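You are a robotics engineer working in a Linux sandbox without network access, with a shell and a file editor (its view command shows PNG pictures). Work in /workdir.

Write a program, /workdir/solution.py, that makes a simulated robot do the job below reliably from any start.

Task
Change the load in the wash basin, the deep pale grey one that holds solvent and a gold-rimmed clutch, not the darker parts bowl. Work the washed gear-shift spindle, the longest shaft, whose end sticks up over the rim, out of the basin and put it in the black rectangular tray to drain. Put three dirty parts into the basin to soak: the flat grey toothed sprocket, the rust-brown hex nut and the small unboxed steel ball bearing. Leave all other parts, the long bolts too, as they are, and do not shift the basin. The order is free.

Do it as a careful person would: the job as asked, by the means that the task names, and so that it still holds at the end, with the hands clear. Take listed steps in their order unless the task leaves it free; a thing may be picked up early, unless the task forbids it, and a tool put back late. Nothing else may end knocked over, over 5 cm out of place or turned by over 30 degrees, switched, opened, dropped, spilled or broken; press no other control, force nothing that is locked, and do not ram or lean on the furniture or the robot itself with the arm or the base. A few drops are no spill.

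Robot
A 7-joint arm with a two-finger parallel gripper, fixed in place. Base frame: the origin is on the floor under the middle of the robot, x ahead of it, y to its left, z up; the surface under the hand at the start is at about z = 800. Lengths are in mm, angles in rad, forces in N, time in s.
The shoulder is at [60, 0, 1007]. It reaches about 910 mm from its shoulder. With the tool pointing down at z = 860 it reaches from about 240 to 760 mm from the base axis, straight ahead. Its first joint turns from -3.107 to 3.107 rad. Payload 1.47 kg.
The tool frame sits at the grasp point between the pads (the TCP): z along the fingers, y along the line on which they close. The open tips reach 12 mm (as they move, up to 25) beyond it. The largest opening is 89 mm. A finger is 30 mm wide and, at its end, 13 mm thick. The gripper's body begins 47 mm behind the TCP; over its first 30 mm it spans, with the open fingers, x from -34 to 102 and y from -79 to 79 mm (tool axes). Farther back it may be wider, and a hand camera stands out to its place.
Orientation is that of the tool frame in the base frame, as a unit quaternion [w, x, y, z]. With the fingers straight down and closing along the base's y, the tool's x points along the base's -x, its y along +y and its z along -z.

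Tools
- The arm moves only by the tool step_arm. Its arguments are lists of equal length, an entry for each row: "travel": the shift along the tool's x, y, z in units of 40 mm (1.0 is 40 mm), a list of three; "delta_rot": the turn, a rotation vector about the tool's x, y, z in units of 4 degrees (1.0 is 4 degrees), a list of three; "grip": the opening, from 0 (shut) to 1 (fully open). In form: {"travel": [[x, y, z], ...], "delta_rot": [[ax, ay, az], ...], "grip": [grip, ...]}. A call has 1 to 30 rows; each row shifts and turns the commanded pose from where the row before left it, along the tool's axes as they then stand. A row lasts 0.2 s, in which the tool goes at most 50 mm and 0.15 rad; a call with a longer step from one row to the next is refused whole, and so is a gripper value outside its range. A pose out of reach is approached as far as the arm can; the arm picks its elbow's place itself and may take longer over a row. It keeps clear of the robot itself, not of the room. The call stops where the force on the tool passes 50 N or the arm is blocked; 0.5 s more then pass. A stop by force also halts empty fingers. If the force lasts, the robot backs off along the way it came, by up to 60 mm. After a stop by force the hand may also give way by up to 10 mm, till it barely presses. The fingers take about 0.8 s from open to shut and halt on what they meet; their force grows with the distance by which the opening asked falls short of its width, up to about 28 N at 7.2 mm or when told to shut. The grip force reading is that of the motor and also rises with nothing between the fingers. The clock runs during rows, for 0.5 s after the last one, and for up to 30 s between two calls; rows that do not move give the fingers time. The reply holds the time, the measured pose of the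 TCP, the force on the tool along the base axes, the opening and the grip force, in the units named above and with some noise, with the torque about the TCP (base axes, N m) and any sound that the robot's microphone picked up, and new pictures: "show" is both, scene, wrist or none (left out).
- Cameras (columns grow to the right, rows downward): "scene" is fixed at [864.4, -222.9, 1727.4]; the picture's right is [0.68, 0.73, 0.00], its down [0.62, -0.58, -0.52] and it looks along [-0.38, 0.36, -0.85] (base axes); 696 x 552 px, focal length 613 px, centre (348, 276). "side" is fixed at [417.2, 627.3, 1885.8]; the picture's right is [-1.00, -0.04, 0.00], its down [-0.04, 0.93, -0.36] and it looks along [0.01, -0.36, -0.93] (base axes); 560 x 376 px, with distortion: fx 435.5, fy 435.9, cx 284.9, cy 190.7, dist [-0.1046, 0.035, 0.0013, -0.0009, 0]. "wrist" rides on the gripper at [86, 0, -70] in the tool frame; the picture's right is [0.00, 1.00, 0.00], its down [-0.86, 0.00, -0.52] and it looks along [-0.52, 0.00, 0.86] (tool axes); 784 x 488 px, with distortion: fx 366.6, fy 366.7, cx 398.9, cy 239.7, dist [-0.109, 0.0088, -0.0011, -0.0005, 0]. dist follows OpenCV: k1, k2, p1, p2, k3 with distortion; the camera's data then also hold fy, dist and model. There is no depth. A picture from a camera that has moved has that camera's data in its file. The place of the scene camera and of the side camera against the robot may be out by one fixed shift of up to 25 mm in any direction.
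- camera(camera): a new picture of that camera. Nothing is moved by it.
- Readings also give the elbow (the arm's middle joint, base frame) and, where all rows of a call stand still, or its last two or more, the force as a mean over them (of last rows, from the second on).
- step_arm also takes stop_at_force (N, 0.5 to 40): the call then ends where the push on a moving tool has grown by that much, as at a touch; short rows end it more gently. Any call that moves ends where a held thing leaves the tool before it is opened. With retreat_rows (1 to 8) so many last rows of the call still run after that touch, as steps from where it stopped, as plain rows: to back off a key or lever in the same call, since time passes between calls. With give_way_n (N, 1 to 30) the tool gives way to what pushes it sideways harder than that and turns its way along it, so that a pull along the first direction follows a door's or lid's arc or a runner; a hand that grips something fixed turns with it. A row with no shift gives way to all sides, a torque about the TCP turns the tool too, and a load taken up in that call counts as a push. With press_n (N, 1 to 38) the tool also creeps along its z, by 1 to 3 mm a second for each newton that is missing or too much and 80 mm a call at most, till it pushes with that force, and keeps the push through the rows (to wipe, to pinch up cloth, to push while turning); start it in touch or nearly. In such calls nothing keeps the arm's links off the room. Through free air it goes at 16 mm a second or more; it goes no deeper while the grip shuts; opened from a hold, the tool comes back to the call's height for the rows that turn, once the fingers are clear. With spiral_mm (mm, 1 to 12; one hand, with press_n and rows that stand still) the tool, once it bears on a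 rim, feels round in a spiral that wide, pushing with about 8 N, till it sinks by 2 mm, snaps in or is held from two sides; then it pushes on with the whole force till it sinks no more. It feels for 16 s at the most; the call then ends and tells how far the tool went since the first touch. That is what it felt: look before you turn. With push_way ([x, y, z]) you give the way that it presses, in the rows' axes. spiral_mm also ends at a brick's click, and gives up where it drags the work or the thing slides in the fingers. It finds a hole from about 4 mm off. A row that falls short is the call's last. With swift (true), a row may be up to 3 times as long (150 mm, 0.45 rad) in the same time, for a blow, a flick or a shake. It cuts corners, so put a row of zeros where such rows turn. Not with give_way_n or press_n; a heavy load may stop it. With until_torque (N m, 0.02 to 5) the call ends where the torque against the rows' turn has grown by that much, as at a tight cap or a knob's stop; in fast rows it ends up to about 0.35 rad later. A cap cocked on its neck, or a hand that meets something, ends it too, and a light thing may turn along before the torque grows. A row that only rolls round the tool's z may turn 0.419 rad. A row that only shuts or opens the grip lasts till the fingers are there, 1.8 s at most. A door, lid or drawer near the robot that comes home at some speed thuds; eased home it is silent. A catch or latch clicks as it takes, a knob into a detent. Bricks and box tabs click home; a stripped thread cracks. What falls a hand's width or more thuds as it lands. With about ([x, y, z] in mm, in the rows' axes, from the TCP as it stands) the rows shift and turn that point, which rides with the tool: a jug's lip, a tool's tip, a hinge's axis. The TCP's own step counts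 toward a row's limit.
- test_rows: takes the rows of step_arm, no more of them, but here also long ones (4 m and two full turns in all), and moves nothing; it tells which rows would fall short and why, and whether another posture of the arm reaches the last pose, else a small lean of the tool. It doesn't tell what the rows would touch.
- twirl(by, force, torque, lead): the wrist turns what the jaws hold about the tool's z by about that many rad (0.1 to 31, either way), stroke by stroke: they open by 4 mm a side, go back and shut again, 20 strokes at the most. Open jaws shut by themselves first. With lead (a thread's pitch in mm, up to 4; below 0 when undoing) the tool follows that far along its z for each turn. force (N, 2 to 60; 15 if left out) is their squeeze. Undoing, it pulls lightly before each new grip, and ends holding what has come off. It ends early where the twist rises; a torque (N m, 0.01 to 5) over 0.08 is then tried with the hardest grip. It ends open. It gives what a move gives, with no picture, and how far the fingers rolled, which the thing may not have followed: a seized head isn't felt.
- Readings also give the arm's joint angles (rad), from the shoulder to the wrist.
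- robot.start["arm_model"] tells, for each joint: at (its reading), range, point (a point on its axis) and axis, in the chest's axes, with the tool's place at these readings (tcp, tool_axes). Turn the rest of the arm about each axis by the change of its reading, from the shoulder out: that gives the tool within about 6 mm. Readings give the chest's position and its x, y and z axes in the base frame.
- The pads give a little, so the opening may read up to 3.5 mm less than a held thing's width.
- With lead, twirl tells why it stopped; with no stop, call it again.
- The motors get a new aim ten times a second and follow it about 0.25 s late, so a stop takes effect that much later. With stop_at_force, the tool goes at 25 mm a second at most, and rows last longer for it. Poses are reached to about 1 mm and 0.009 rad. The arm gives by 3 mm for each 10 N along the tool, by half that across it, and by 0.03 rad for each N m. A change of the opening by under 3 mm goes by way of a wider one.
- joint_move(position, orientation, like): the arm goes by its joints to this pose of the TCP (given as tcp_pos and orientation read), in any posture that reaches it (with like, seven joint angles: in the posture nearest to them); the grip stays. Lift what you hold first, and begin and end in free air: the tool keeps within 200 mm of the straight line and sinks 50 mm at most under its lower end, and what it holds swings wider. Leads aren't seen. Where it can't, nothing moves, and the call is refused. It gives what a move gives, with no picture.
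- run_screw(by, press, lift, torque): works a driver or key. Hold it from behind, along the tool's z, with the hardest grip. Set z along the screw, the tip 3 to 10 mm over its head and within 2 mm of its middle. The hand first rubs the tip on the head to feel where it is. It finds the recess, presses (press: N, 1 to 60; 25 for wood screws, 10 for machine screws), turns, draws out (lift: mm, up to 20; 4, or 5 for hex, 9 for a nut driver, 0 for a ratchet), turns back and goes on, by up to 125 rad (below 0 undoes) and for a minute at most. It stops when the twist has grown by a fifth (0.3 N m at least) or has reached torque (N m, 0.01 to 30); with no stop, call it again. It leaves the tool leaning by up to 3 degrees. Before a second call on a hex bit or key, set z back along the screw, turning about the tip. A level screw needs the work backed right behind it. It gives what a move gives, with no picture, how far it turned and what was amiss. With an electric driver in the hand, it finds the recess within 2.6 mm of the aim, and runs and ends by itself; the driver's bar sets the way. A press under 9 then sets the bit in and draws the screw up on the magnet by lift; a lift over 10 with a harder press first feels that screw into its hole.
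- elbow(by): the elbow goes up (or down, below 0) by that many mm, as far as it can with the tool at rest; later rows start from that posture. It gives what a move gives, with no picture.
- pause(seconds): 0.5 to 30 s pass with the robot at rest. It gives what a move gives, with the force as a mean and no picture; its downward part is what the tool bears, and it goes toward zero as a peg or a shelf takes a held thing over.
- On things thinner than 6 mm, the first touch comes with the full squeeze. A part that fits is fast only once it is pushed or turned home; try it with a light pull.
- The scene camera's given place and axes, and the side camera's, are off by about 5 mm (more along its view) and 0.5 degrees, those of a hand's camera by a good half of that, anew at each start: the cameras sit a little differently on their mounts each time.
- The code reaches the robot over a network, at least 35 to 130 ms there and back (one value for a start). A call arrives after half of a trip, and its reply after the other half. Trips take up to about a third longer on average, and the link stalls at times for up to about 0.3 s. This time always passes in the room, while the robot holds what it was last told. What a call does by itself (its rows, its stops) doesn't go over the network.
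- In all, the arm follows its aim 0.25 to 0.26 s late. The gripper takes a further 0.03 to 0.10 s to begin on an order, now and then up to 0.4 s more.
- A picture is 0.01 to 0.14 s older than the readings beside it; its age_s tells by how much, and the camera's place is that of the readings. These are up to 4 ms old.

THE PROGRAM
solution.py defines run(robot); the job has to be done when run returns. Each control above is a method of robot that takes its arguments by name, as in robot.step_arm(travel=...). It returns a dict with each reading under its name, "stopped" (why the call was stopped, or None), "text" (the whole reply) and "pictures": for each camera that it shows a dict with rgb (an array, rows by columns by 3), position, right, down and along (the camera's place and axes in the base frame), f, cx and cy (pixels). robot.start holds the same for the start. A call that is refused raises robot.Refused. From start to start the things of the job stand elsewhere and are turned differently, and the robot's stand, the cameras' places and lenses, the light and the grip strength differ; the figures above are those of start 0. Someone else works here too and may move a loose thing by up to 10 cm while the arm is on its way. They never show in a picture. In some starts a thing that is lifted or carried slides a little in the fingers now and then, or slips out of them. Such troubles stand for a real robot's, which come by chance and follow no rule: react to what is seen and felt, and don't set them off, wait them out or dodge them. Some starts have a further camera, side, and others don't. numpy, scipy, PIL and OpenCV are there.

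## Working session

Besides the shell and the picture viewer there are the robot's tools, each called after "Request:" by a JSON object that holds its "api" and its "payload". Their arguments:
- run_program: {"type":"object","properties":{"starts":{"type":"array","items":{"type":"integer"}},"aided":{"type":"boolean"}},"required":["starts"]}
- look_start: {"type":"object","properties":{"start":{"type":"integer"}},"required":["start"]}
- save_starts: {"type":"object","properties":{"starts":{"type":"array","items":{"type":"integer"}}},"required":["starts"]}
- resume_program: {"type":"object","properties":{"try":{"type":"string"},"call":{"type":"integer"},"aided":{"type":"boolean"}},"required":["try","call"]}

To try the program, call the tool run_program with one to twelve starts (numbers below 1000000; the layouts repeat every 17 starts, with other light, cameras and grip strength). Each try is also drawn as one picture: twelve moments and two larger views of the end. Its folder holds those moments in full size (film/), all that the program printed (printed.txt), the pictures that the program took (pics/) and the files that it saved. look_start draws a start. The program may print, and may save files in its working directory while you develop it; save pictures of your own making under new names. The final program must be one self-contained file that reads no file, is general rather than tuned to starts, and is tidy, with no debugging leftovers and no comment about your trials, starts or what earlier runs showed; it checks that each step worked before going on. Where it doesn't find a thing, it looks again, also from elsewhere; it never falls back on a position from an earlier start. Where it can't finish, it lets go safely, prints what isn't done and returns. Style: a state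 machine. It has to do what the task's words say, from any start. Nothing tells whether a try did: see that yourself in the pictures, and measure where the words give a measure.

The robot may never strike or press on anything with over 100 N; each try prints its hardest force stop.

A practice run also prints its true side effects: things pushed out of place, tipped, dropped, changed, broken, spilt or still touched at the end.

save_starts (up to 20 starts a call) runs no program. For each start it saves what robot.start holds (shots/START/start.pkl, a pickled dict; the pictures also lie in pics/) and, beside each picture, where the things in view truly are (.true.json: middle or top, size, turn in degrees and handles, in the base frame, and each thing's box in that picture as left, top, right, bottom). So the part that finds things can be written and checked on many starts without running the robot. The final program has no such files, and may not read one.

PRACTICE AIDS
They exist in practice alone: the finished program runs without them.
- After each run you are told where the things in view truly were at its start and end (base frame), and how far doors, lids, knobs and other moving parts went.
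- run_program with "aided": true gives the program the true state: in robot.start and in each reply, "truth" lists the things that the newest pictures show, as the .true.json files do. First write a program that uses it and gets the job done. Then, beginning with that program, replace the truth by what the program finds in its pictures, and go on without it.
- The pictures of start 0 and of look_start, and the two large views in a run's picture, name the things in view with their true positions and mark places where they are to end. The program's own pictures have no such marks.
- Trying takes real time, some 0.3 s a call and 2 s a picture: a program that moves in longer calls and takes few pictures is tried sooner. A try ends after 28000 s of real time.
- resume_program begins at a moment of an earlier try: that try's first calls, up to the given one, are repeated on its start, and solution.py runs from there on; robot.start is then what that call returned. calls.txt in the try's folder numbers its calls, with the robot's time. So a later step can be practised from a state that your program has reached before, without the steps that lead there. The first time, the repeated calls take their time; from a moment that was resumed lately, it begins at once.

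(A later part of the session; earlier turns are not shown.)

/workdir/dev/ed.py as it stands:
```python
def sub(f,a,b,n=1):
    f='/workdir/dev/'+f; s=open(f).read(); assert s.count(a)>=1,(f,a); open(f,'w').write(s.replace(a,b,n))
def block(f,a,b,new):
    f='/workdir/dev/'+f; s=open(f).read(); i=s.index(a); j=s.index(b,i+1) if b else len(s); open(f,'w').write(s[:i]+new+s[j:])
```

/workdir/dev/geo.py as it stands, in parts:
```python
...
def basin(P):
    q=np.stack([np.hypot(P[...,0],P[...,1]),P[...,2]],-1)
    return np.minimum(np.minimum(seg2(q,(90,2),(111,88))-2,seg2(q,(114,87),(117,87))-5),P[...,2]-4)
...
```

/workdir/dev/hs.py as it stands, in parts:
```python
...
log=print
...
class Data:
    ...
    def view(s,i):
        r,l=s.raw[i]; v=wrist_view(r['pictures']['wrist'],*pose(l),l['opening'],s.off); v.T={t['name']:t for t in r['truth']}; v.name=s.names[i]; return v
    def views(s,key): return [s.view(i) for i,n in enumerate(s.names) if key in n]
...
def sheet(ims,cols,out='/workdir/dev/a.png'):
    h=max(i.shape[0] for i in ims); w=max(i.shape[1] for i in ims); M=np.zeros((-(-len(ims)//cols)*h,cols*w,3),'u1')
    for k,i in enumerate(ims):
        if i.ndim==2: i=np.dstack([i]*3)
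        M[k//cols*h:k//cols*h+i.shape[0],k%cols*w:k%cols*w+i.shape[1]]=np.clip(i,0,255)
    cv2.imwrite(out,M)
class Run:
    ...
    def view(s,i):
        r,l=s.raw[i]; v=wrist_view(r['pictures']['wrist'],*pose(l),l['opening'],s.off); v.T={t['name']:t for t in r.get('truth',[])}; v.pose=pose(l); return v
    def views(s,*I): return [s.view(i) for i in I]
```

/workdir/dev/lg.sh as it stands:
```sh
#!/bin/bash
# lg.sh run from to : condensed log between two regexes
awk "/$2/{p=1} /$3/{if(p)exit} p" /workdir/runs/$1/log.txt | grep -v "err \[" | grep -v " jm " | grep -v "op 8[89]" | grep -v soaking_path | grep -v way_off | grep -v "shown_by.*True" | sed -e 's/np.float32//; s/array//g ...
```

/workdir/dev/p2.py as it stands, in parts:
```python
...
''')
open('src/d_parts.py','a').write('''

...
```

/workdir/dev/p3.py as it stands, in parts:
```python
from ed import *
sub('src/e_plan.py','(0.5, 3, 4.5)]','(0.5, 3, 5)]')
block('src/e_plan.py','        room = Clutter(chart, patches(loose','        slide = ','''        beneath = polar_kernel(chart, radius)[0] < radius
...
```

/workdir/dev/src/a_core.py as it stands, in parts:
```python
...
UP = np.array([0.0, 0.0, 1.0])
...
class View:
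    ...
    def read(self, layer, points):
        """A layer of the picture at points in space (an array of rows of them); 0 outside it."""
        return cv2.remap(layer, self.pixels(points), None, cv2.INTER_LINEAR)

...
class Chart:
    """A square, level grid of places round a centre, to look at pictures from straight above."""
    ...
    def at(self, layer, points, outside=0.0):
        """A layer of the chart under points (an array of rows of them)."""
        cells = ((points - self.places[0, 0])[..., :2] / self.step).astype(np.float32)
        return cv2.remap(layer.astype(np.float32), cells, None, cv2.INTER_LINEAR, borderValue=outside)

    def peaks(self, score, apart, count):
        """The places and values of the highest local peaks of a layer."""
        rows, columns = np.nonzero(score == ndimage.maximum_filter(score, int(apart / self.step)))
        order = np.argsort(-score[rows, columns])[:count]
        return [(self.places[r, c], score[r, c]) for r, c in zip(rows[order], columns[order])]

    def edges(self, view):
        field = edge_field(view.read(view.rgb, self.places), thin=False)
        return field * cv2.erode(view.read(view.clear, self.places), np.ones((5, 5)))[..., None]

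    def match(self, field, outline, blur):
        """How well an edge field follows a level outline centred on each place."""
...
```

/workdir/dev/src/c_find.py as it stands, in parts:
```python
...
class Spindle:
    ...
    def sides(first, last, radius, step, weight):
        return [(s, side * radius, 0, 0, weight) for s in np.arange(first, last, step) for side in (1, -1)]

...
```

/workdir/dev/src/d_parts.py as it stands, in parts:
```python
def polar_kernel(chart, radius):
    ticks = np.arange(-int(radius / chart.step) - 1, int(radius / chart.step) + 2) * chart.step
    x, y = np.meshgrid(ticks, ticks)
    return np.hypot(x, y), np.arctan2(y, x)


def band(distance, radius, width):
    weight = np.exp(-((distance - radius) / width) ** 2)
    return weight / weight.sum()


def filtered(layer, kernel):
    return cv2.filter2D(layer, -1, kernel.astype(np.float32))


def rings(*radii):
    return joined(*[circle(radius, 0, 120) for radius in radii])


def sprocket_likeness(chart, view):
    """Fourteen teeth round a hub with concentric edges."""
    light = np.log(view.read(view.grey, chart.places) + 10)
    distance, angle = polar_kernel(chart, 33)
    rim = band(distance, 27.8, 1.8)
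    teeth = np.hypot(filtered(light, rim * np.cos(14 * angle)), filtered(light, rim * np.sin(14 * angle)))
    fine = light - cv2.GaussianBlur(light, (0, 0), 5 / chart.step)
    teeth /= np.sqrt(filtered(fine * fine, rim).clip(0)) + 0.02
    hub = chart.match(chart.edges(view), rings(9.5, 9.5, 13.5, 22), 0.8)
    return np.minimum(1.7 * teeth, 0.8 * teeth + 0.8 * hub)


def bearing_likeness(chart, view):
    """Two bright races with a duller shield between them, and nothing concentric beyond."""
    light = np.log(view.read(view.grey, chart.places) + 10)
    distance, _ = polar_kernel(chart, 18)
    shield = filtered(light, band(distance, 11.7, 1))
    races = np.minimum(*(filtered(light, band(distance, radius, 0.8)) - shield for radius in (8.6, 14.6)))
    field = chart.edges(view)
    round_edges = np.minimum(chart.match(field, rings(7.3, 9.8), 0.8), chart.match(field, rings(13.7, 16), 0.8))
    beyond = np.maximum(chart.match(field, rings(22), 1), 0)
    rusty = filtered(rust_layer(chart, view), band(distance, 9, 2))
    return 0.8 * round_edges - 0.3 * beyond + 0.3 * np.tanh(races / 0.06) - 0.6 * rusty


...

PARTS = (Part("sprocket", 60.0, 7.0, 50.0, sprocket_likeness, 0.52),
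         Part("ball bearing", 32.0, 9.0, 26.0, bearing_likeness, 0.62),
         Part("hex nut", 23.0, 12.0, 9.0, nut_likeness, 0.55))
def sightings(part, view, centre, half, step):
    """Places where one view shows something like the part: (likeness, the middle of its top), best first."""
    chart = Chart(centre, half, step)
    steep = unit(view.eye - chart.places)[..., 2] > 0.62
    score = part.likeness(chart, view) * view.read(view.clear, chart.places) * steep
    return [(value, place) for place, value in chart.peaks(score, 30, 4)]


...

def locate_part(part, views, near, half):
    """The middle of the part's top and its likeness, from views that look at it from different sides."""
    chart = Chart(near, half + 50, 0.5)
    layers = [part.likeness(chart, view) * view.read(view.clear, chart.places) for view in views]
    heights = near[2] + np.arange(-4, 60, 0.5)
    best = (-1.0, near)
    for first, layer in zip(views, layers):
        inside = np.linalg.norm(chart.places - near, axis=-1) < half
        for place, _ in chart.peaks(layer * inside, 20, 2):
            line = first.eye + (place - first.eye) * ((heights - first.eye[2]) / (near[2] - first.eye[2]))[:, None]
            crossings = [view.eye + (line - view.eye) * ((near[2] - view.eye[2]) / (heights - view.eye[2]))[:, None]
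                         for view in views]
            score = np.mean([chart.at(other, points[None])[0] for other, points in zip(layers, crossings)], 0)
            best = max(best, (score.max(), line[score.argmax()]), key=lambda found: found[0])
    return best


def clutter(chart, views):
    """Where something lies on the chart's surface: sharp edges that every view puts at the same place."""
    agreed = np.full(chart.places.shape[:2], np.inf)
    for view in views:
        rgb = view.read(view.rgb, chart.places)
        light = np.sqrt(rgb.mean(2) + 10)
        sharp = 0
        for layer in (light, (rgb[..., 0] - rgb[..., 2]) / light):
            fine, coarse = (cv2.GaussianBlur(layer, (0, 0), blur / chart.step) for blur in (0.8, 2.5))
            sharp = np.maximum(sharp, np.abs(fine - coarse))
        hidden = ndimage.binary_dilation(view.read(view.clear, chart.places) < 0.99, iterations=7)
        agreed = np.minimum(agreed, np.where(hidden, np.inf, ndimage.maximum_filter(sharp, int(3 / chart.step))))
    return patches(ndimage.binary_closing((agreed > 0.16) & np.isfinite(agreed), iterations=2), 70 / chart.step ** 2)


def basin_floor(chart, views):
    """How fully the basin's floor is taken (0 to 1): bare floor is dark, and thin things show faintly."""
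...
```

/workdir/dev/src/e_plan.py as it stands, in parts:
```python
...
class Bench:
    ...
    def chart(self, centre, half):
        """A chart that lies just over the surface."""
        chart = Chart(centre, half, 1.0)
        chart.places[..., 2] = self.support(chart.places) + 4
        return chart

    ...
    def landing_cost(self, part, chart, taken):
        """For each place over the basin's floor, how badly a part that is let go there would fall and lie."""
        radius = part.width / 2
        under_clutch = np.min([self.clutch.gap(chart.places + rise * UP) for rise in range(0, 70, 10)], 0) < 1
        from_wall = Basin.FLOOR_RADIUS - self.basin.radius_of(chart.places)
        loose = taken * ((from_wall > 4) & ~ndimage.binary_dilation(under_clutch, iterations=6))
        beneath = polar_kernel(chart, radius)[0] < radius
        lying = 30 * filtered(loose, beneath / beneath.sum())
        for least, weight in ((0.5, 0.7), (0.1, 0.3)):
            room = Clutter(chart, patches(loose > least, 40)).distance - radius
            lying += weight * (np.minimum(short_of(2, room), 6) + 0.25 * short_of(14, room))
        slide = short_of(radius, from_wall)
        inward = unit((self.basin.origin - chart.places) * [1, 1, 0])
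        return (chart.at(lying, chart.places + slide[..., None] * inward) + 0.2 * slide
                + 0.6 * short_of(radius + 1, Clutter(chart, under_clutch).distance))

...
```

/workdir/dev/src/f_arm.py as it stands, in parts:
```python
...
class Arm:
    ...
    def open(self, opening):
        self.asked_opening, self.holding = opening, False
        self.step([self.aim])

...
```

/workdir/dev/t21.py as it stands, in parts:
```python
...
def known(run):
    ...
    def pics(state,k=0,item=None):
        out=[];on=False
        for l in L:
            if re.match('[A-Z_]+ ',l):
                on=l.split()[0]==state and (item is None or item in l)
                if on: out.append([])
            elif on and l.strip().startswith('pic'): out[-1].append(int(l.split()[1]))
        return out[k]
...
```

```bash
cd /workdir/dev; ./lg.sh 011_start13 '^CARRY_PART.*spr' '^SURVEY.*spr' | head -30;  ./lg.sh 011_start13 '^CARRY_PART.*bal' '^CHOOSE.*hex' | head -60;  ./lg.sh 011_start4 '^CARRY_PART.*spr' '^SURVEY.*spr' | head -22
```

```text
CARRY_PART 352.9 sprocket
 . 148 step6 354.7 [449.5, 252.8, 935.1] F [0.1, -0.7, -2.1] op 59.5  
 . 151 fault 358.8 [531.8, 237.1, 938.4] F [0.3, 0.4, -1.1] op 0.0  INJECTED the held thing left the tool 
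FIND_PART 358.8 sprocket
 pic 42 TRUE gear-shift spindle [527.0, 332.0, 817.0] 115.0 170
 TRUE front sprocket [529.0, 235.0, 831.0] 178.0 7
 TRUE rusty nut [445.0, 170.0, 821.0] -178.0 2
 pic 43 pic 44 refit [2.1] [494.43 299.07 809.73] [494.55 299.21 810.01] [-0.04 0.04 1. ] 0.64
 pic 45 pic 46 locate_part [1.3] ((0.43680805), ([528.77, 230.42, 824.13])) 
SEARCH_PART 377.4 sprocket
 pic 47 pic 48 pic 49 pic 50 part_leads [3.7] [([536.64, 232.58, 813. ]), ([503.97, 384.92, 813. ]), ([402.47, 115.12, 813. ]), ([554.47, 122.12, 813. ])] 
FIND_PART 396.5 sprocket
 pic 51 pic 52 pic 53 refit [2.0] [494.55 299.21 810.01] [494.53 299.33 810.1 ] [-0.04 0.04 1. ] 0.64
 pic 54 pic 55 locate_part [1.2] ((0.41564512), ([532.08, 232.8 , 841.4 ])) 
 pic 56 pic 57 pic 58 refit [2.5] [494.53 299.33 810.1 ] [494.55 299.14 810.05] [-0.04 0.04 1. ] 0.64
 pic 59 pic 60 locate_part [1.3] ((0.25390983), ([520.85, 468.7 , 823. ])) 
 pic 61 pic 62 locate_part [1.3] ((0.2724725), ([458.94, 108.66, 861.5 ])) 
 pic 63 pic 64 locate_part [1.3] ((0.34838378), ([628.01, 115.47, 811.5 ])) 
SEARCH_PART 454.8 sprocket
 pic 65 pic 66 pic 67 pic 68 part_leads [3.3] [([537.14, 232.78, 813. ]), ([499.47, 119.91, 813. ]), ([532.56, 119.01, 813. ]), ([515.87, 360.71, 813. ])] 
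FIND_PART 474.3 sprocket
 pic 69 pic 70 pic 71 refit [2.1] [494.55 299.14 810.05] [494.59 299.12 810.06] [-0.04 0.04 1. ] 0.63
 pic 72 pic 73 locate_part [1.3] ((0.42052227), ([530.13, 233.81, 835.83])) 
 pic 74 pic 75 locate_part [1.2] ((0.27351892), ([541.07, 108.31, 863.5 ])) 
 pic 76 pic 77 locate_part [1.3] ((0.2515035), ([500.96, 112.52, 835.5 ])) 
 pic 78 pic 79 pic 80 refit [2.1] [494.59 299.12 810.06] [494.57 299.08 810.03] [-0.04 0.04 1. ] 0.64
 pic 81 pic 82 locate_part [1.3] ((0.23666799), ([459.87, 445.21, 815.55])) 
SEARCH_PART 530.1 sprocket
CARRY_PART 804.9 ball bearing
 . 426 step8 807.0 [336.9, 96.5, 940.1] F [-0.1, 0.2, -1.0] op 31.5  
 . 429 fault 813.0 [655.4, 109.3, 955.4] F [-0.5, 0.4, 1.2] op 0.0  INJECTED the held thing left the tool 
CHECK_PART 813.0 ball bearing
 pic 132 TRUE worn ball bearing [697.0, 176.0, 804.0] 2.0 180
 pic 133 pic 134 new_area [0.4] 0.0 
 new_area [0.4] 0.0 
 new_area [0.4] 31.905273 
FIND_PART 824.0 ball bearing
 pic 135 pic 136 locate_part [1.5] ((0.44677705), ([648.85, 129.65, 811. ])) 
SEARCH_PART 831.5 ball bearing
 pic 137 pic 138 pic 139 pic 140 part_leads [4.4] [([696.41, 172.8 , 813. ])] 
FIND_PART 852.0 ball bearing
 pic 141 pic 142 locate_part [1.5] ((0.8009002), ([696.41, 174.8 , 809. ])) 
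GRASP_PART 864.6 ball bearing
 part_grasp [0.8] 43.0 [695.58 174.57 824.31] [-0.05 -0.01 -1. ] [ 0.96 0.26 -0.05]
 . 463 step6 876.5 [702.7, 176.7, 915.2] F [-4.1, 1.0, 23.3] op 44.7  
 pic 143FIND_PART 877.3 ball bearing
 pic 144 pic 145 locate_part [1.3] ((0.8481515), ([696.68, 174.54, 808. ])) 
GRASP_PART 884.0 ball bearing
 part_grasp [0.7] 43.0 [694.37 176.13 825.81] [-0.14 0.1 -0.98] [ 0.81 -0.56 -0.17]
 . 472 step14 898.4 [705.3, 170.3, 916.9] F [-4.5, -0.4, 26.0] op 44.9  
 pic 146 . 475 step13g3 900.4 [705.1, 169.0, 917.3] F [-0.8, 1.9, 4.2] op 43.4  STOP 2: guard
 . 476 step1 901.2 [706.5, 167.6, 917.7] F [-1.9, 1.8, 4.2] op 43.4  
FIND_PART 901.2 ball bearing
 pic 147 pic 148 locate_part [1.3] ((0.8436725), ([696.18, 174.54, 809. ])) 
GRASP_PART 909.6 ball bearing
 part_grasp [0.6] 39.0 [696.18 174.54 823.99] [ 0. 0. -1.] [0.96 0.26 0. ]
 . 483 step10 924.9 [697.3, 173.0, 915.9] F [-11.5, -3.2, 26.9] op 40.4  
 pic 149 . 486 step13g3 927.1 [697.1, 173.3, 916.1] F [-0.5, -1.0, 3.0] op 38.9  STOP 2: guard
 . 487 step1 927.9 [697.1, 173.3, 916.1] F [-0.6, -0.6, 3.0] op 38.9  
FIND_PART 927.9 ball bearing
 pic 150 pic 151 locate_part [1.3] ((0.8395022), ([696.68, 174.54, 809. ])) 
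GRASP_PART 934.7 ball bearing
 part_grasp [0.9] 43.0 [698.96 176.16 825.81] [ 0.14 0.1 -0.98] [0.8 0.57 0.17]
 . 494 step6 949.5 [695.1, 162.2, 914.5] F [-0.2, -8.3, 21.5] op 46.1  
 pic 152 . 497 step13g3 952.0 [695.9, 162.1, 915.3] F [-1.9, -0.2, 2.4] op 43.1  STOP 2: guard
 . 498 step1 952.8 [695.9, 162.2, 915.3] F [-1.7, 0.3, 2.2] op 42.5  
FIND_PART 952.8 ball bearing
 pic 153 pic 154 locate_part [1.3] ((0.8388714), ([696.18, 175.04, 809. ])) 
GRASP_PART 959.5 ball bearing
 part_grasp [0.9] 43.0 [695.47 175.53 824.31] [-0.04 0.03 -1. ] [ 0.82 -0.57 -0.05]
 . 505 step14 975.4 [700.9, 174.3, 915.6] F [-7.0, -1.2, 23.6] op 44.9  
 pic 155 . 508 step13g3 977.3 [700.1, 173.5, 916.1] F [-2.7, 1.2, 2.8] op 43.0  STOP 2: guard
 . 509 step1 978.2 [699.4, 172.5, 916.4] F [-0.4, 0.1, 2.1] op 42.4  
GIVE_UP 978.2 ball bearing
CARRY_PART 435.8 sprocket
 . 176 step6 437.6 [449.1, 354.0, 935.5] F [0.1, -0.4, -1.9] op 59.5  
 . 179 fault 443.1 [685.7, 255.8, 950.5] F [-0.1, 0.6, 0.3] op 0.0  INJECTED the held thing left the tool 
CHECK_PART 443.1 sprocket
 pic 50 TRUE gear-shift spindle [528.0, 428.0, 817.0] -61.0 10
 TRUE front sprocket [689.0, 256.0, 895.0] 179.0 0
 TRUE rusty nut [445.0, 270.0, 821.0] -178.0 2
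 pic 51 pic 52 new_area [0.4] 350.59668 
 new_area [0.4] 137.10547 
 new_area [0.4] 1241.7041 
FIND_PART 453.0 sprocket
 pic 53 pic 54 locate_part [1.2] ((0.28722507), ([616.52, 219.81, 862.5 ])) 
SEARCH_PART 460.7 sprocket
 pic 55 pic 56 pic 57 pic 58 part_leads [3.3] [([551.63, 383.9 , 813. ]), ([598.63, 568.9 , 813. ]), ([683.75, 316.56, 813. ]), ([695.63, 234.9 , 813. ])] 
FIND_PART 480.5 sprocket
 pic 59 pic 60 pic 61 refit [2.0] [492.38 399.77 809.38] [492.52 399.89 809.29] [-0.01 0.04 1. ] 0.65
 pic 62 pic 63 locate_part [1.2] ((0.2847701), ([566.56, 360.59, 813.64])) 
 pic 64 pic 65 locate_part [1.3] ((0.28327814), ([541.46, 596.07, 823.5 ])) 
 pic 66 pic 67 locate_part [1.4] ((0.23112944), ([762.87, 274.85, 822. ])) 
 pic 68 pic 69 locate_part [1.4] ((0.3572681), ([622.52, 211.4 , 813.5 ])) 
SEARCH_PART 525.8 sprocket
 pic 70 pic 71 pic 72 pic 73 part_leads [3.3] [([551.42, 383.72, 813. ]), ([598.42, 569.72, 813. ]), ([696.42, 235.72, 813. ]), ([449.9 , 228.16, 813. ])] 
```

```bash
cd /workdir/dev; cat > t30.py <<'EOF'
from hs import *
def comps(chart,view):
    light=np.log(view.read(view.grey,chart.places)+10); distance,angle=polar_kernel(chart,33); rim=band(distance,27.8,1.8)
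    teeth=np.hypot(filtered(light,rim*np.cos(14*angle)),filtered(light,rim*np.sin(14*angle)))
    fine=light-cv2.GaussianBlur(light,(0,0),5/chart.step); teeth/=np.sqrt(filtered(fine*fine,rim).clip(0))+0.02
    return teeth,chart.match(chart.edges(view),rings(9.5,9.5,13.5,22),0.8)
ims=[]
for run,I in (('011_start15',(37,38,96,97)),('011_start13',(45,46,54,55)),('011_start12',(34,35,36)),('010_start0',(23,))):
    R=Run(run)
    for i in I:
        v=R.view(i); t=v.T['front sprocket']; c=Chart(np.array(t['centre'])+3.5*UP,45,0.3); ims.append(v.read(v.rgb,c.places)[::-1,:,::-1])
        c=Chart(np.array(t['centre'])+3.5*UP,45,0.5); a,b=comps(c,v); s=(slice(80,101),)*2; print(run,i,t['tilt'],a[s].max().round(2),b[s].max().round(2),sprocket_likeness(c,v)[s].max().round(2))
sheet(ims,4)
EOF
python t30.py
```

```text
011_start15 37 168 0.32 0.42 0.55
011_start15 38 168 0.32 0.45 0.53
011_start15 96 171 0.32 0.5 0.52
011_start15 97 171 0.31 0.62 0.53
011_start13 45 7 0.44 0.68 0.76
011_start13 46 7 0.33 0.66 0.55
011_start13 54 7 0.3 0.62 0.51
011_start13 55 7 0.36 0.63 0.61
011_start12 34 0 0.3 0.61 0.51
011_start12 35 0 0.39 0.43 0.66
011_start12 36 0 0.47 0.52 0.8
010_start0 23 4 0.5 0.69 0.84
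```

View /workdir/dev/a.png

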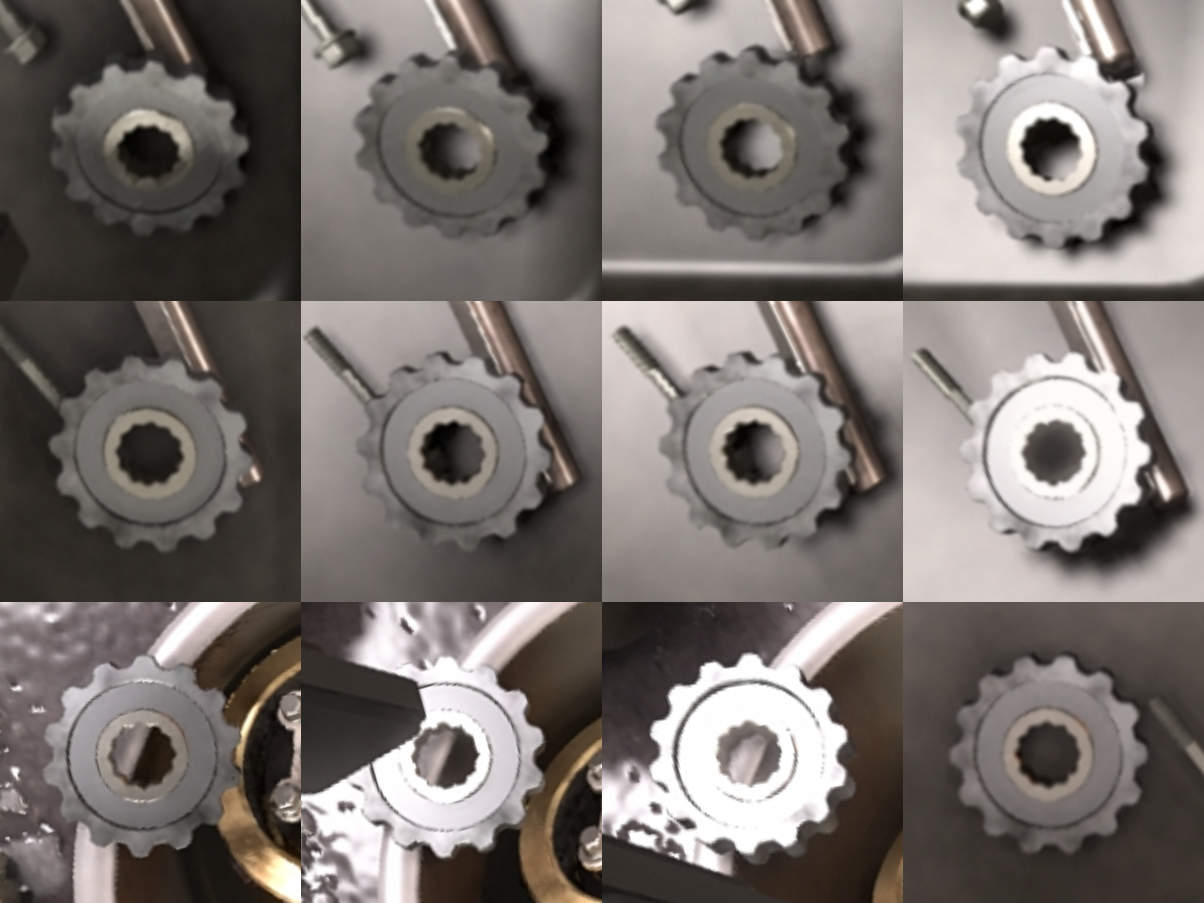

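```bash
cd /workdir/dev; cat > t31.py <<'EOF'
from t21 import *
ims=[]
for run in ('011_start4','011_start13','011_start12','010_start1'):
    R=known(run); b=R.b; n=sum(l.startswith('CHECK_PART') for l in R.L)
    f=Chart(b.basin.origin+12*UP,100,0.6)
    for I in (R.pics('FIND_BASIN',1),R.pics('CHECK_PART',n-2),R.pics('CHECK_PART',n-1)):
        v=R.view(I[1]); ims.append(255*(v.read(v.rgb,f.places)[::-1,:,::-1]/220)**.6)
    V=R.views(*R.pics('CHECK_PART',n-2)); c=Chart(b.basin.origin+10*UP,100,1.0); taken=basin_floor(c,V); m=b.landing_cost(PARTS[2],c,taken)
    im=cv2.applyColorMap(np.clip(m*10,0,255).astype('u1'),cv2.COLORMAP_TURBO)*(1-0.9*taken[...,None]**.5); ims.append(cv2.resize(im.astype('u1'),(335,335))[::-1])
    print([l[18:70] for l in R.L if 'soaking' in l][-1])
sheet(ims,4)
EOF
python t31.py
```

```text
8.0] array([ 46.05, -50.12,  22.47]) [ 0.41 -0.02 -0
8.3] array([-25.85, -63.23,  20.63]) [ 0.07 -0.11 -0
9.2] array([-11.23, -55.1 ,  29.32]) [ 0.11  0.14 -0
8.0] array([ 63.72, -38.12,  21.2 ]) [ 0.43 -0.19 -0
```

View /workdir/dev/a.png

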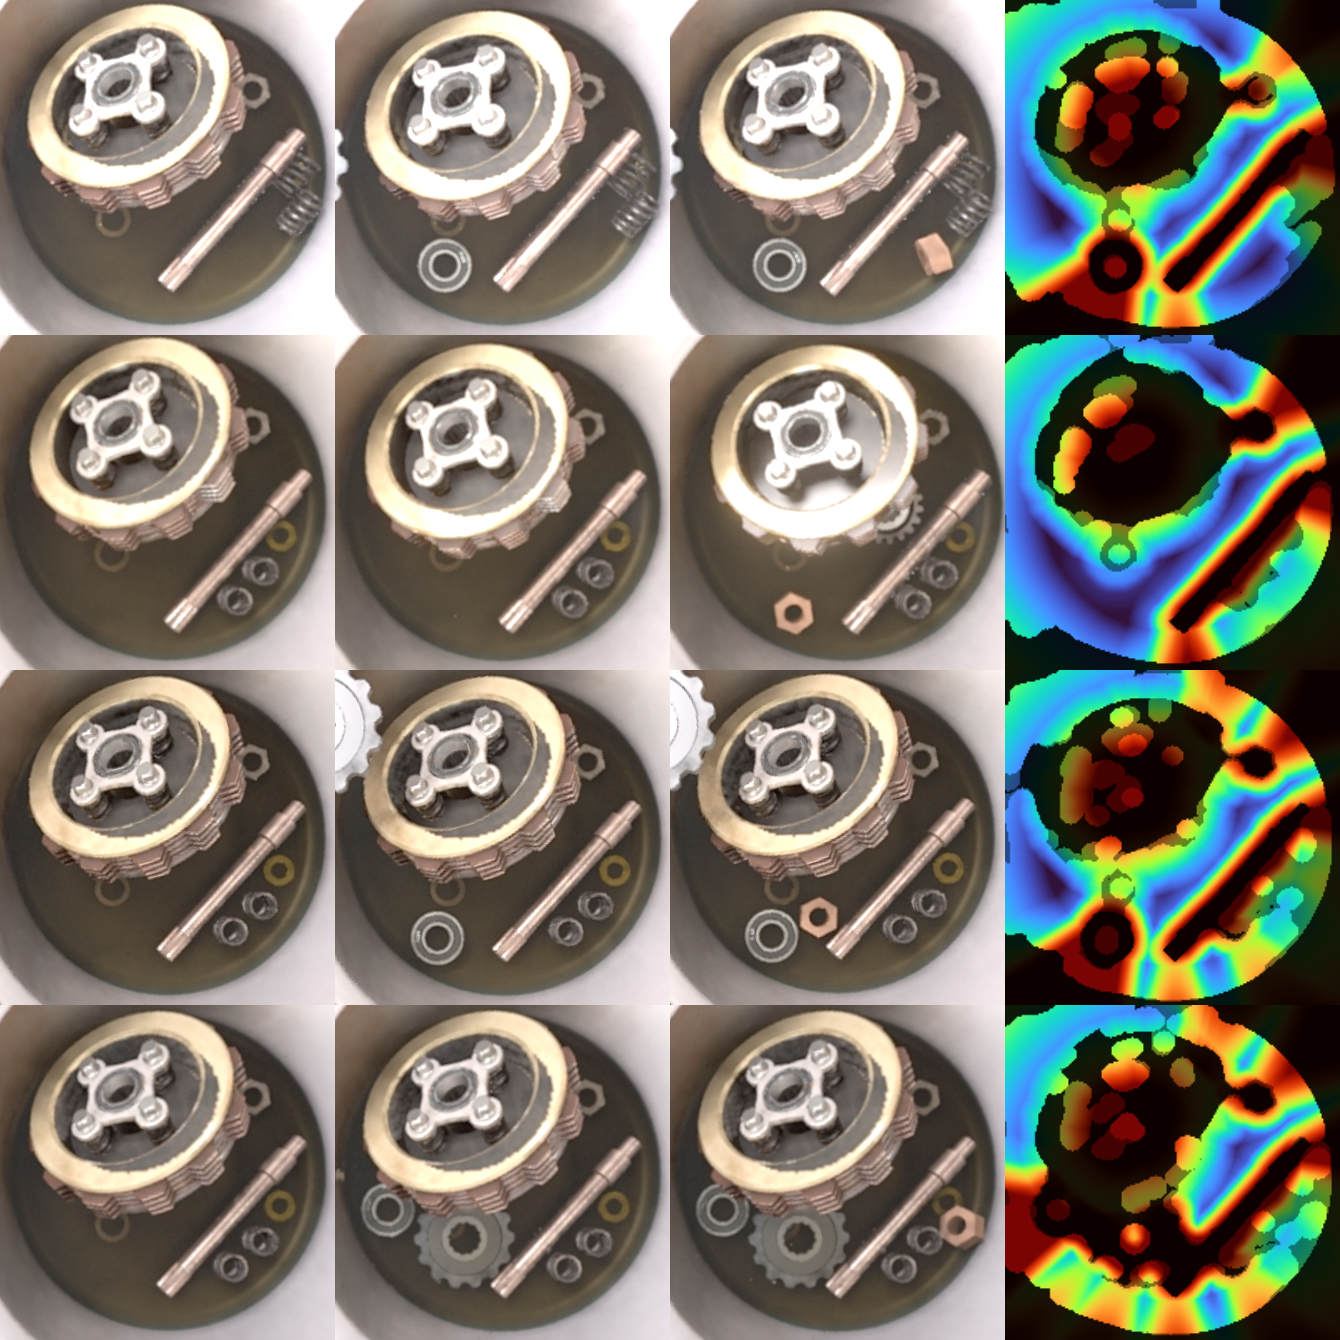

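```bash
cd /workdir/dev; cat > p4.py <<'EOF'
from ed import *
sub('src/e_plan.py','((0.5, 0.7), (0.1, 0.3))','((0.5, 0.6), (0.1, 0.8))')
block('src/d_parts.py','def sprocket_likeness(','def bearing_likeness(','''def sprocket_likeness(chart, view):
    """Edges that zigzag fourteen times round a hub with concentric edges."""
    field = chart.edges(view)
    distance, angle = polar_kernel(chart, 34)
    rim = band(distance, 27.8, 2.2)
    teeth = np.hypot(*(filtered(field[..., 1], rim * wave * np.cos(2 * angle))
                       - filtered(field[..., 0], rim * wave * np.sin(2 * angle))
                       for wave in (np.cos(14 * angle), np.sin(14 * angle))))
    hub = chart.match(field, rings(9.5, 9.5, 13.5, 22), 0.8)
    return np.minimum(3 * teeth, 1.3 * teeth + 0.7 * hub)


''')
block('src/d_parts.py','def locate_part(','def clutter(','''def locate_part(part, views, near, half):
    """The part's likeness and the middle of its top, from views that look at it from different sides."""
    def crossing(view, points, height):
        return view.eye + (points - view.eye) * ((height - view.eye[2]) / (points[..., 2] - view.eye[2]))[..., None]

    best = (-1.0, near)
    for level in near[2] + np.arange(0, 95, 15):
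        chart = Chart(near * [1, 1, 0] + level * UP, half + 50, 0.5)
        layers = [part.likeness(chart, view) * view.read(view.clear, chart.places) for view in views]
        inside = np.linalg.norm((chart.places - near)[..., :2], axis=-1) < half
        for first, layer in zip(views, layers):
            for place, _ in chart.peaks(layer * inside, 20, 2):
                line = crossing(first, place, np.arange(max(level - 10, near[2] - 4), level + 10, 0.5))
                score = np.mean([chart.at(other, crossing(view, line, level)[None])[0]
                                 for view, other in zip(views, layers)], 0)
                best = max(best, (score.max(), line[score.argmax()]), key=lambda found: found[0])
    return best


''')
EOF
python p4.py; cat > t32.py <<'EOF'
from t21 import *
import glob
N=['front sprocket','worn ball bearing','rusty nut']; K=['sprocket','ball','hex']
for d in sorted(glob.glob('/workdir/runs/01[01]_start*'))+['/workdir/runs/009_start9','/workdir/runs/009_start2']:
    run=os.path.basename(d); R=Run(run); L=open(d+'/log.txt').read().split('\n'); pics=[]; item=None; out=[]; cnt={}
    for l in L:
        if re.match('[A-Z_]+ ',l): item=l
        elif l.strip().startswith('pic'): pics.append(int(l.split()[1]))
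        elif 'locate_part' in l and 'spro' in item:
            old=float(re.search(r'\(([-0-9.]+)\)',l).group(1)); p=np.array(eval(re.search(r'array\((\[.*?\])',l).group(1)))
            V=R.views(*pics[-2:]); part=PARTS[0]; T=[v.T[N[0]] for v in V if N[0] in v.T]
            pos=bool(T) and np.linalg.norm((T[0]['centre']-p)[:2])<20
            cnt[pos]=cnt.get(pos,0)+1
            if cnt[pos]>4: continue
            t=time.time(); s,top=locate_part(part,V,p*[1,1,0]+815*UP,35)
            out.append(f"{'+' if pos else '-'}{old:.2f}>{s:.2f}"+(str((top-T[0]['centre']).round().astype(int)) if pos else ''))
    print(run,*out,round(time.time()-t,1))
EOF
python t32.py
```

```text
010_start0 +0.67>0.74[-2 -1  3] 2.0
010_start1 +0.66>0.73[-1  0  5] 2.0
010_start10 +0.67>0.73[0 1 4] 1.9
010_start14 +0.65>0.72[1 1 5] 1.9
010_start16 +0.66>0.74[ 1 -1  6] 1.9
010_start7 +0.67>0.76[-1  0  4] 1.9
011_start12 +0.70>0.72[-2 -1  2] 1.9
011_start13 +0.66>0.73[ 1 -1  4] +0.44>0.65[ 0 -1  3] +0.42>0.69[1 0 4] -0.25>0.16 -0.27>0.14 -0.35>0.20 +0.42>0.62[0 0 4] -0.27>0.16 2.2
011_start15 +0.65>0.74[-1  1  3] +0.49>0.45[0 0 4] +0.47>0.63[-1  0  2] -0.29>0.15 -0.27>0.15 -0.24>0.14 +0.50>0.58[-1  0  3] -0.25>0.15 2.2
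011_start4 +0.64>0.70[0 1 4] -0.29>0.15 -0.28>0.14 -0.28>0.19 -0.23>0.20 2.4
009_start9 +0.68>0.75[ 0 -1  4] 1.9
009_start2 +0.67>0.76[-1  1  4] 1.9
```

```bash
cd /workdir/dev; sed -i 's/sprocket_likeness, 0.52)/sprocket_likeness, 0.38)/' src/d_parts.py; cat > t33.py <<'EOF'
from t21 import *
N=['front sprocket','worn ball bearing','rusty nut']; K=['spro','ball','hex']
for run in sys.argv[2:]:
    d='/workdir/runs/'+run; R=Run(run); L=open(d+'/log.txt').read().split('\n'); pics=[]; item=None; out=[]; cnt={}
    if sys.argv[1]=='leads':
        V=R.views(*range(9)); T=[v.T[N[0]] for v in V if N[0] in v.T][0]
        seen=sorted([f for v in V for f in sightings(PARTS[0],v,v.eye*[1,1,0]+813*UP,420,1.0)],key=lambda f:-f[0])
        print(run,[f"{'+' if np.linalg.norm((p-T['centre'])[:2])<20 else str(p[:2].astype(int))}{s:.2f}" for s,p in seen[:9]]); continue
    for l in L:
        if re.match('[A-Z_]+ ',l): item=l
        elif l.strip().startswith('pic'): pics.append(int(l.split()[1]))
        elif 'locate_part' in l and 'spro' not in item:
            k=1 if 'ball' in item else 2
            old=float(re.search(r'\(([-0-9.]+)\)',l).group(1)); p=np.array(eval(re.search(r'array\((\[.*?\])',l).group(1)))
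            V=R.views(*pics[-2:]); part=PARTS[k]; T=[v.T[N[k]] for v in V if N[k] in v.T]
            pos=bool(T) and np.linalg.norm((T[0]['centre']-p)[:2])<20
            cnt[pos,k]=cnt.get((pos,k),0)+1
            if cnt[pos,k]>3: continue
            t=time.time(); s,top=locate_part(part,V,p*[1,1,0]+(808 if k==1 else 815)*UP,35)
            out.append(f"{K[k][0]}{'+' if pos else '-'}{old:.2f}>{s:.2f}"+(str((top-T[0]['centre']).round().astype(int)) if pos else ''))
    print(run,*out)
EOF
python t33.py leads 010_start{0,1,7,14} 011_start12 008_start11 & python t33.py loc 010_start{0,7} 011_start{4,12,13,15} 009_start{2,5,9}; wait
```

```text
010_start0 ['+1.15', '+1.09', '+1.07', '+0.99', '+0.97', '+0.64', '[528 114]0.32', '[241 586]0.32', '[229 604]0.31']
010_start1 ['+1.14', '+1.10', '+1.08', '+1.00', '+0.95', '+0.65', '[635 120]0.31', '[242 538]0.31', '[263 193]0.30']
010_start7 ['+1.16', '+1.10', '+1.08', '+0.97', '+0.95', '+0.67', '[239 585]0.34', '[780 247]0.32', '[420 575]0.31']
010_start14 ['+1.12', '+1.10', '+1.07', '+1.00', '+0.91', '+0.66', '[849 428]0.31', '[773 219]0.31', '[265 194]0.31']
011_start12 ['+1.09', '+1.00', '+0.98', '[525 113]0.32', '[261 868]0.32', '[626 165]0.31', '[245 389]0.30', '[353 314]0.30', '[356 254]0.30']
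008_start11 ['+1.12', '+1.06', '+1.04', '+0.96', '+0.91', '+0.69', '[ 997 -160]0.33', '[832 227]0.33', '[921 179]0.31']
010_start0 b+0.84>0.84[-1  0  4] h+1.03>1.02[-2  0  4]
010_start7 b+0.85>0.85[-1  0  6] b+0.47>0.46[-1  0  0] b+0.82>0.82[-1 -1  4] h+1.01>1.01[-1  0  5]
011_start4 b+0.83>0.83[-1  0  4] b-0.36>0.29 b+0.71>0.72[0 1 5] h+0.90>0.90[-1  0  4] h+0.52>0.52[ 1 -1 -2] h+0.49>0.49[-3  0 -6]
011_start12 b+0.81>0.81[-2 -1  4] b+0.80>0.84[-2 -1  4] b+0.77>0.84[-3 -1  3] h+1.01>1.01[-1 -1  2] h-0.05>0.06 h+1.01>0.99[-3 -1  5]
011_start13 b+0.86>0.85[1 0 5] b-0.45>0.47 b+0.80>0.80[-1 -2  4] b-0.85>0.84 b-0.84>0.84 h-1.01>1.02 h-0.99>0.99 h-1.01>1.01
011_start15 b+0.84>0.84[-1  1  4] b+0.72>0.80[-1  1  4] b+0.72>0.81[-1  0  6] h+1.02>1.02[-1  1  4] h+1.01>1.01[-1  0  4]
009_start2 h+1.02>1.02[-2  0  4] b+0.82>0.82[-1  0  4] b+0.84>0.84[-1  0  4] b+0.79>0.80[0 0 4]
009_start5 h+0.99>0.99[0 0 5] b+0.81>0.81[1 0 5] b+0.85>0.84[2 0 6] b+0.78>0.78[1 0 4]
009_start9 h+1.02>1.02[-1 -1  4] h+1.00>1.01[-1  0  6] h+0.97>0.98[-1 -1  5] b+0.82>0.82[ 0 -1  5] b+0.81>0.81[ 0 -1  4]
```

```bash
cd /workdir/dev; ./lg.sh 011_start4 '^CARRY_PART.*hex' '^RELEASE' | head -50; cat > t34.py <<'EOF'
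from t21 import *
for k,n in ((2,'rusty nut'),(1,'worn ball bearing')):
  for run in ('010_start0','010_start1','010_start7','011_start12','008_start11','011_start4'):
    R=Run(run); V=R.views(*range(12)); T=[v.T[n] for v in V if n in v.T][0]
    seen=sorted([f for v in V for f in sightings(PARTS[k],v,v.eye*[1,1,0]+813*UP,420,1.0)],key=lambda f:-f[0])
    print(run,[f"{s:.2f}" for s,p in seen if np.linalg.norm((p-T['centre'])[:2])<20][:3],*[f"{p[:2].astype(int)}{s:.2f}" for s,p in seen if np.linalg.norm((p-T['centre'])[:2])>20][:6])
EOF
python t34.py
```

```text
CARRY_PART 1032.1 hex nut
 . 513 step6 1034.0 [444.3, 271.5, 938.3] F [-1.0, 0.5, 0.2] op 21.9  
 . 516 fault 1037.9 [537.2, 278.0, 942.3] F [-0.2, 0.3, 0.6] op 0.0  INJECTED the held thing left the tool 
FIND_PART 1037.9 hex nut
 pic 154 TRUE rusty nut [515.0, 312.0, 826.0] -80.0 90
 pic 155 pic 156 refit [2.1] [492.52 400.26 809.99] [492.69 400.15 810.02] [-0.02 0.03 1. ] 0.66
 pic 157 pic 158 locate_part [1.0] ((0.5216978), ([515.11, 313.11, 831.74])) 
SEARCH_PART 1056.0 hex nut
 pic 159 pic 160 pic 161 pic 162 part_leads [3.5] [([518.81, 319.67, 813. ])] 
FIND_PART 1075.4 hex nut
 pic 163 pic 164 pic 165 refit [2.1] [492.69 400.15 810.02] [492.47 400.25 810.01] [-0.02 0.03 1. ] 0.66
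 pic 166 pic 167 locate_part [1.1] ((0.48967874), ([513.31, 312.67, 825.05])) 
SEARCH_PART 1098.5 hex nut
 pic 168 pic 169 pic 170 pic 171 part_leads [3.6] [([518.71, 320.56, 813. ])] 
FIND_PART 1118.0 hex nut
 pic 172 pic 173 pic 174 refit [2.0] [492.47 400.25 810.01] [492.77 400.1 809.96] [-0.02 0.03 1. ] 0.67
 pic 175 pic 176 locate_part [1.1] ((0.6466859), ([513.49, 313.61, 827.14])) 
GRASP_PART 1141.3 hex nut
 part_grasp [0.7] 34.0 [513.04 314.44 837.68] [ 0.02 -0.03 -1. ] [-0.08 1. -0.04]
 . 586 step14 1155.3 [511.5, 317.2, 908.1] F [1.0, 0.5, 0.8] op 33.9  
 pic 177 . 589 step13g3 1159.4 [512.8, 314.7, 845.3] F [-0.6, -0.1, 0.1] op 33.9  
 . 590 step9g2.5 1161.3 [512.7, 314.4, 839.5] F [-0.2, -0.7, 1.3] op 33.9  STOP 7: guard
 . 591 step1 1162.1 [512.7, 314.4, 839.5] F [-0.3, 0.5, 0.9] op 33.9  
 . 592 step1 1163.3 [512.4, 314.6, 840.1] F [-1.3, -0.2, 1.2] op 12.0  
CARRY_PART 1163.3 hex nut
 . 593 step6 1165.8 [512.9, 313.8, 937.4] F [-0.2, -0.8, -0.9] op 12.0  
 . 594 step18 1170.8 [833.6, 204.0, 956.2] F [-0.3, -0.3, -0.9] op 12.0  
 pic 178 TRUE rusty nut [840.0, 203.0, 944.0] -148.0 116
010_start0 ['1.07', '1.06', '1.06'] [ 764 -456]0.56 [838 469]0.53 [ 337 -607]0.49 [ 296 -623]0.49 [ 298 -622]0.47 [ 330 -596]0.44
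010_start1 ['1.06', '1.06', '1.06'] [ 337 -657]0.49 [ 298 -671]0.46 [838 421]0.43 [ 762 -506]0.43 [ 315 -610]0.42 [946 419]0.37
010_start7 ['1.06', '1.06', '1.06'] [ 338 -608]0.51 [836 473]0.49 [ 764 -455]0.48 [ 300 -623]0.47 [ 298 -620]0.46 [789 160]0.44
011_start12 ['1.07', '1.06', '1.05'] [ 330 -611]0.51 [837 467]0.50 [ 291 -625]0.47 [ 326 -600]0.44 [ 757 -458]0.40 [ 816 -464]0.40
008_start11 ['1.06', '1.06', '1.06'] [ 384 -612]0.52 [ 346 -626]0.48 [881 583]0.45 [ 358 -547]0.44 [886 472]0.44 [ 814 -456]0.42
011_start4 ['1.05', '1.05', '0.85'] [798 242]0.45 [834 524]0.45 [857 553]0.44 [832 658]0.43 [ 332 -549]0.42 [ 293 -561]0.37
010_start0 ['0.79', '0.64', '0.59'] [854 167]0.50 [452 304]0.48 [649 175]0.48 [344 335]0.48 [551  80]0.48 [341 457]0.48
010_start1 ['0.86', '0.75', '0.60'] [648 128]0.55 [873 135]0.54 [855 116]0.53 [803 196]0.52 [451 255]0.52 [483  79]0.51
010_start7 ['0.72', '0.66', '0.52'] [854 168]0.57 [ 762 -189]0.53 [551  79]0.52 [749 253]0.52 [648 175]0.52 [856 166]0.51
011_start12 ['0.77', '0.74'] [369 658]0.53 [854 165]0.52 [837 146]0.51 [872 184]0.51 [226  97]0.49 [355 320]0.48
008_start11 ['0.86', '0.64'] [905 166]0.53 [503 305]0.53 [906 165]0.52 [893 149]0.51 [923 186]0.49 [384 456]0.49
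011_start4 ['0.78', '0.76', '0.75'] [854 216]0.57 [749 310]0.56 [873 237]0.54 [855 217]0.54 [770 273]0.54 [851 198]0.51
```

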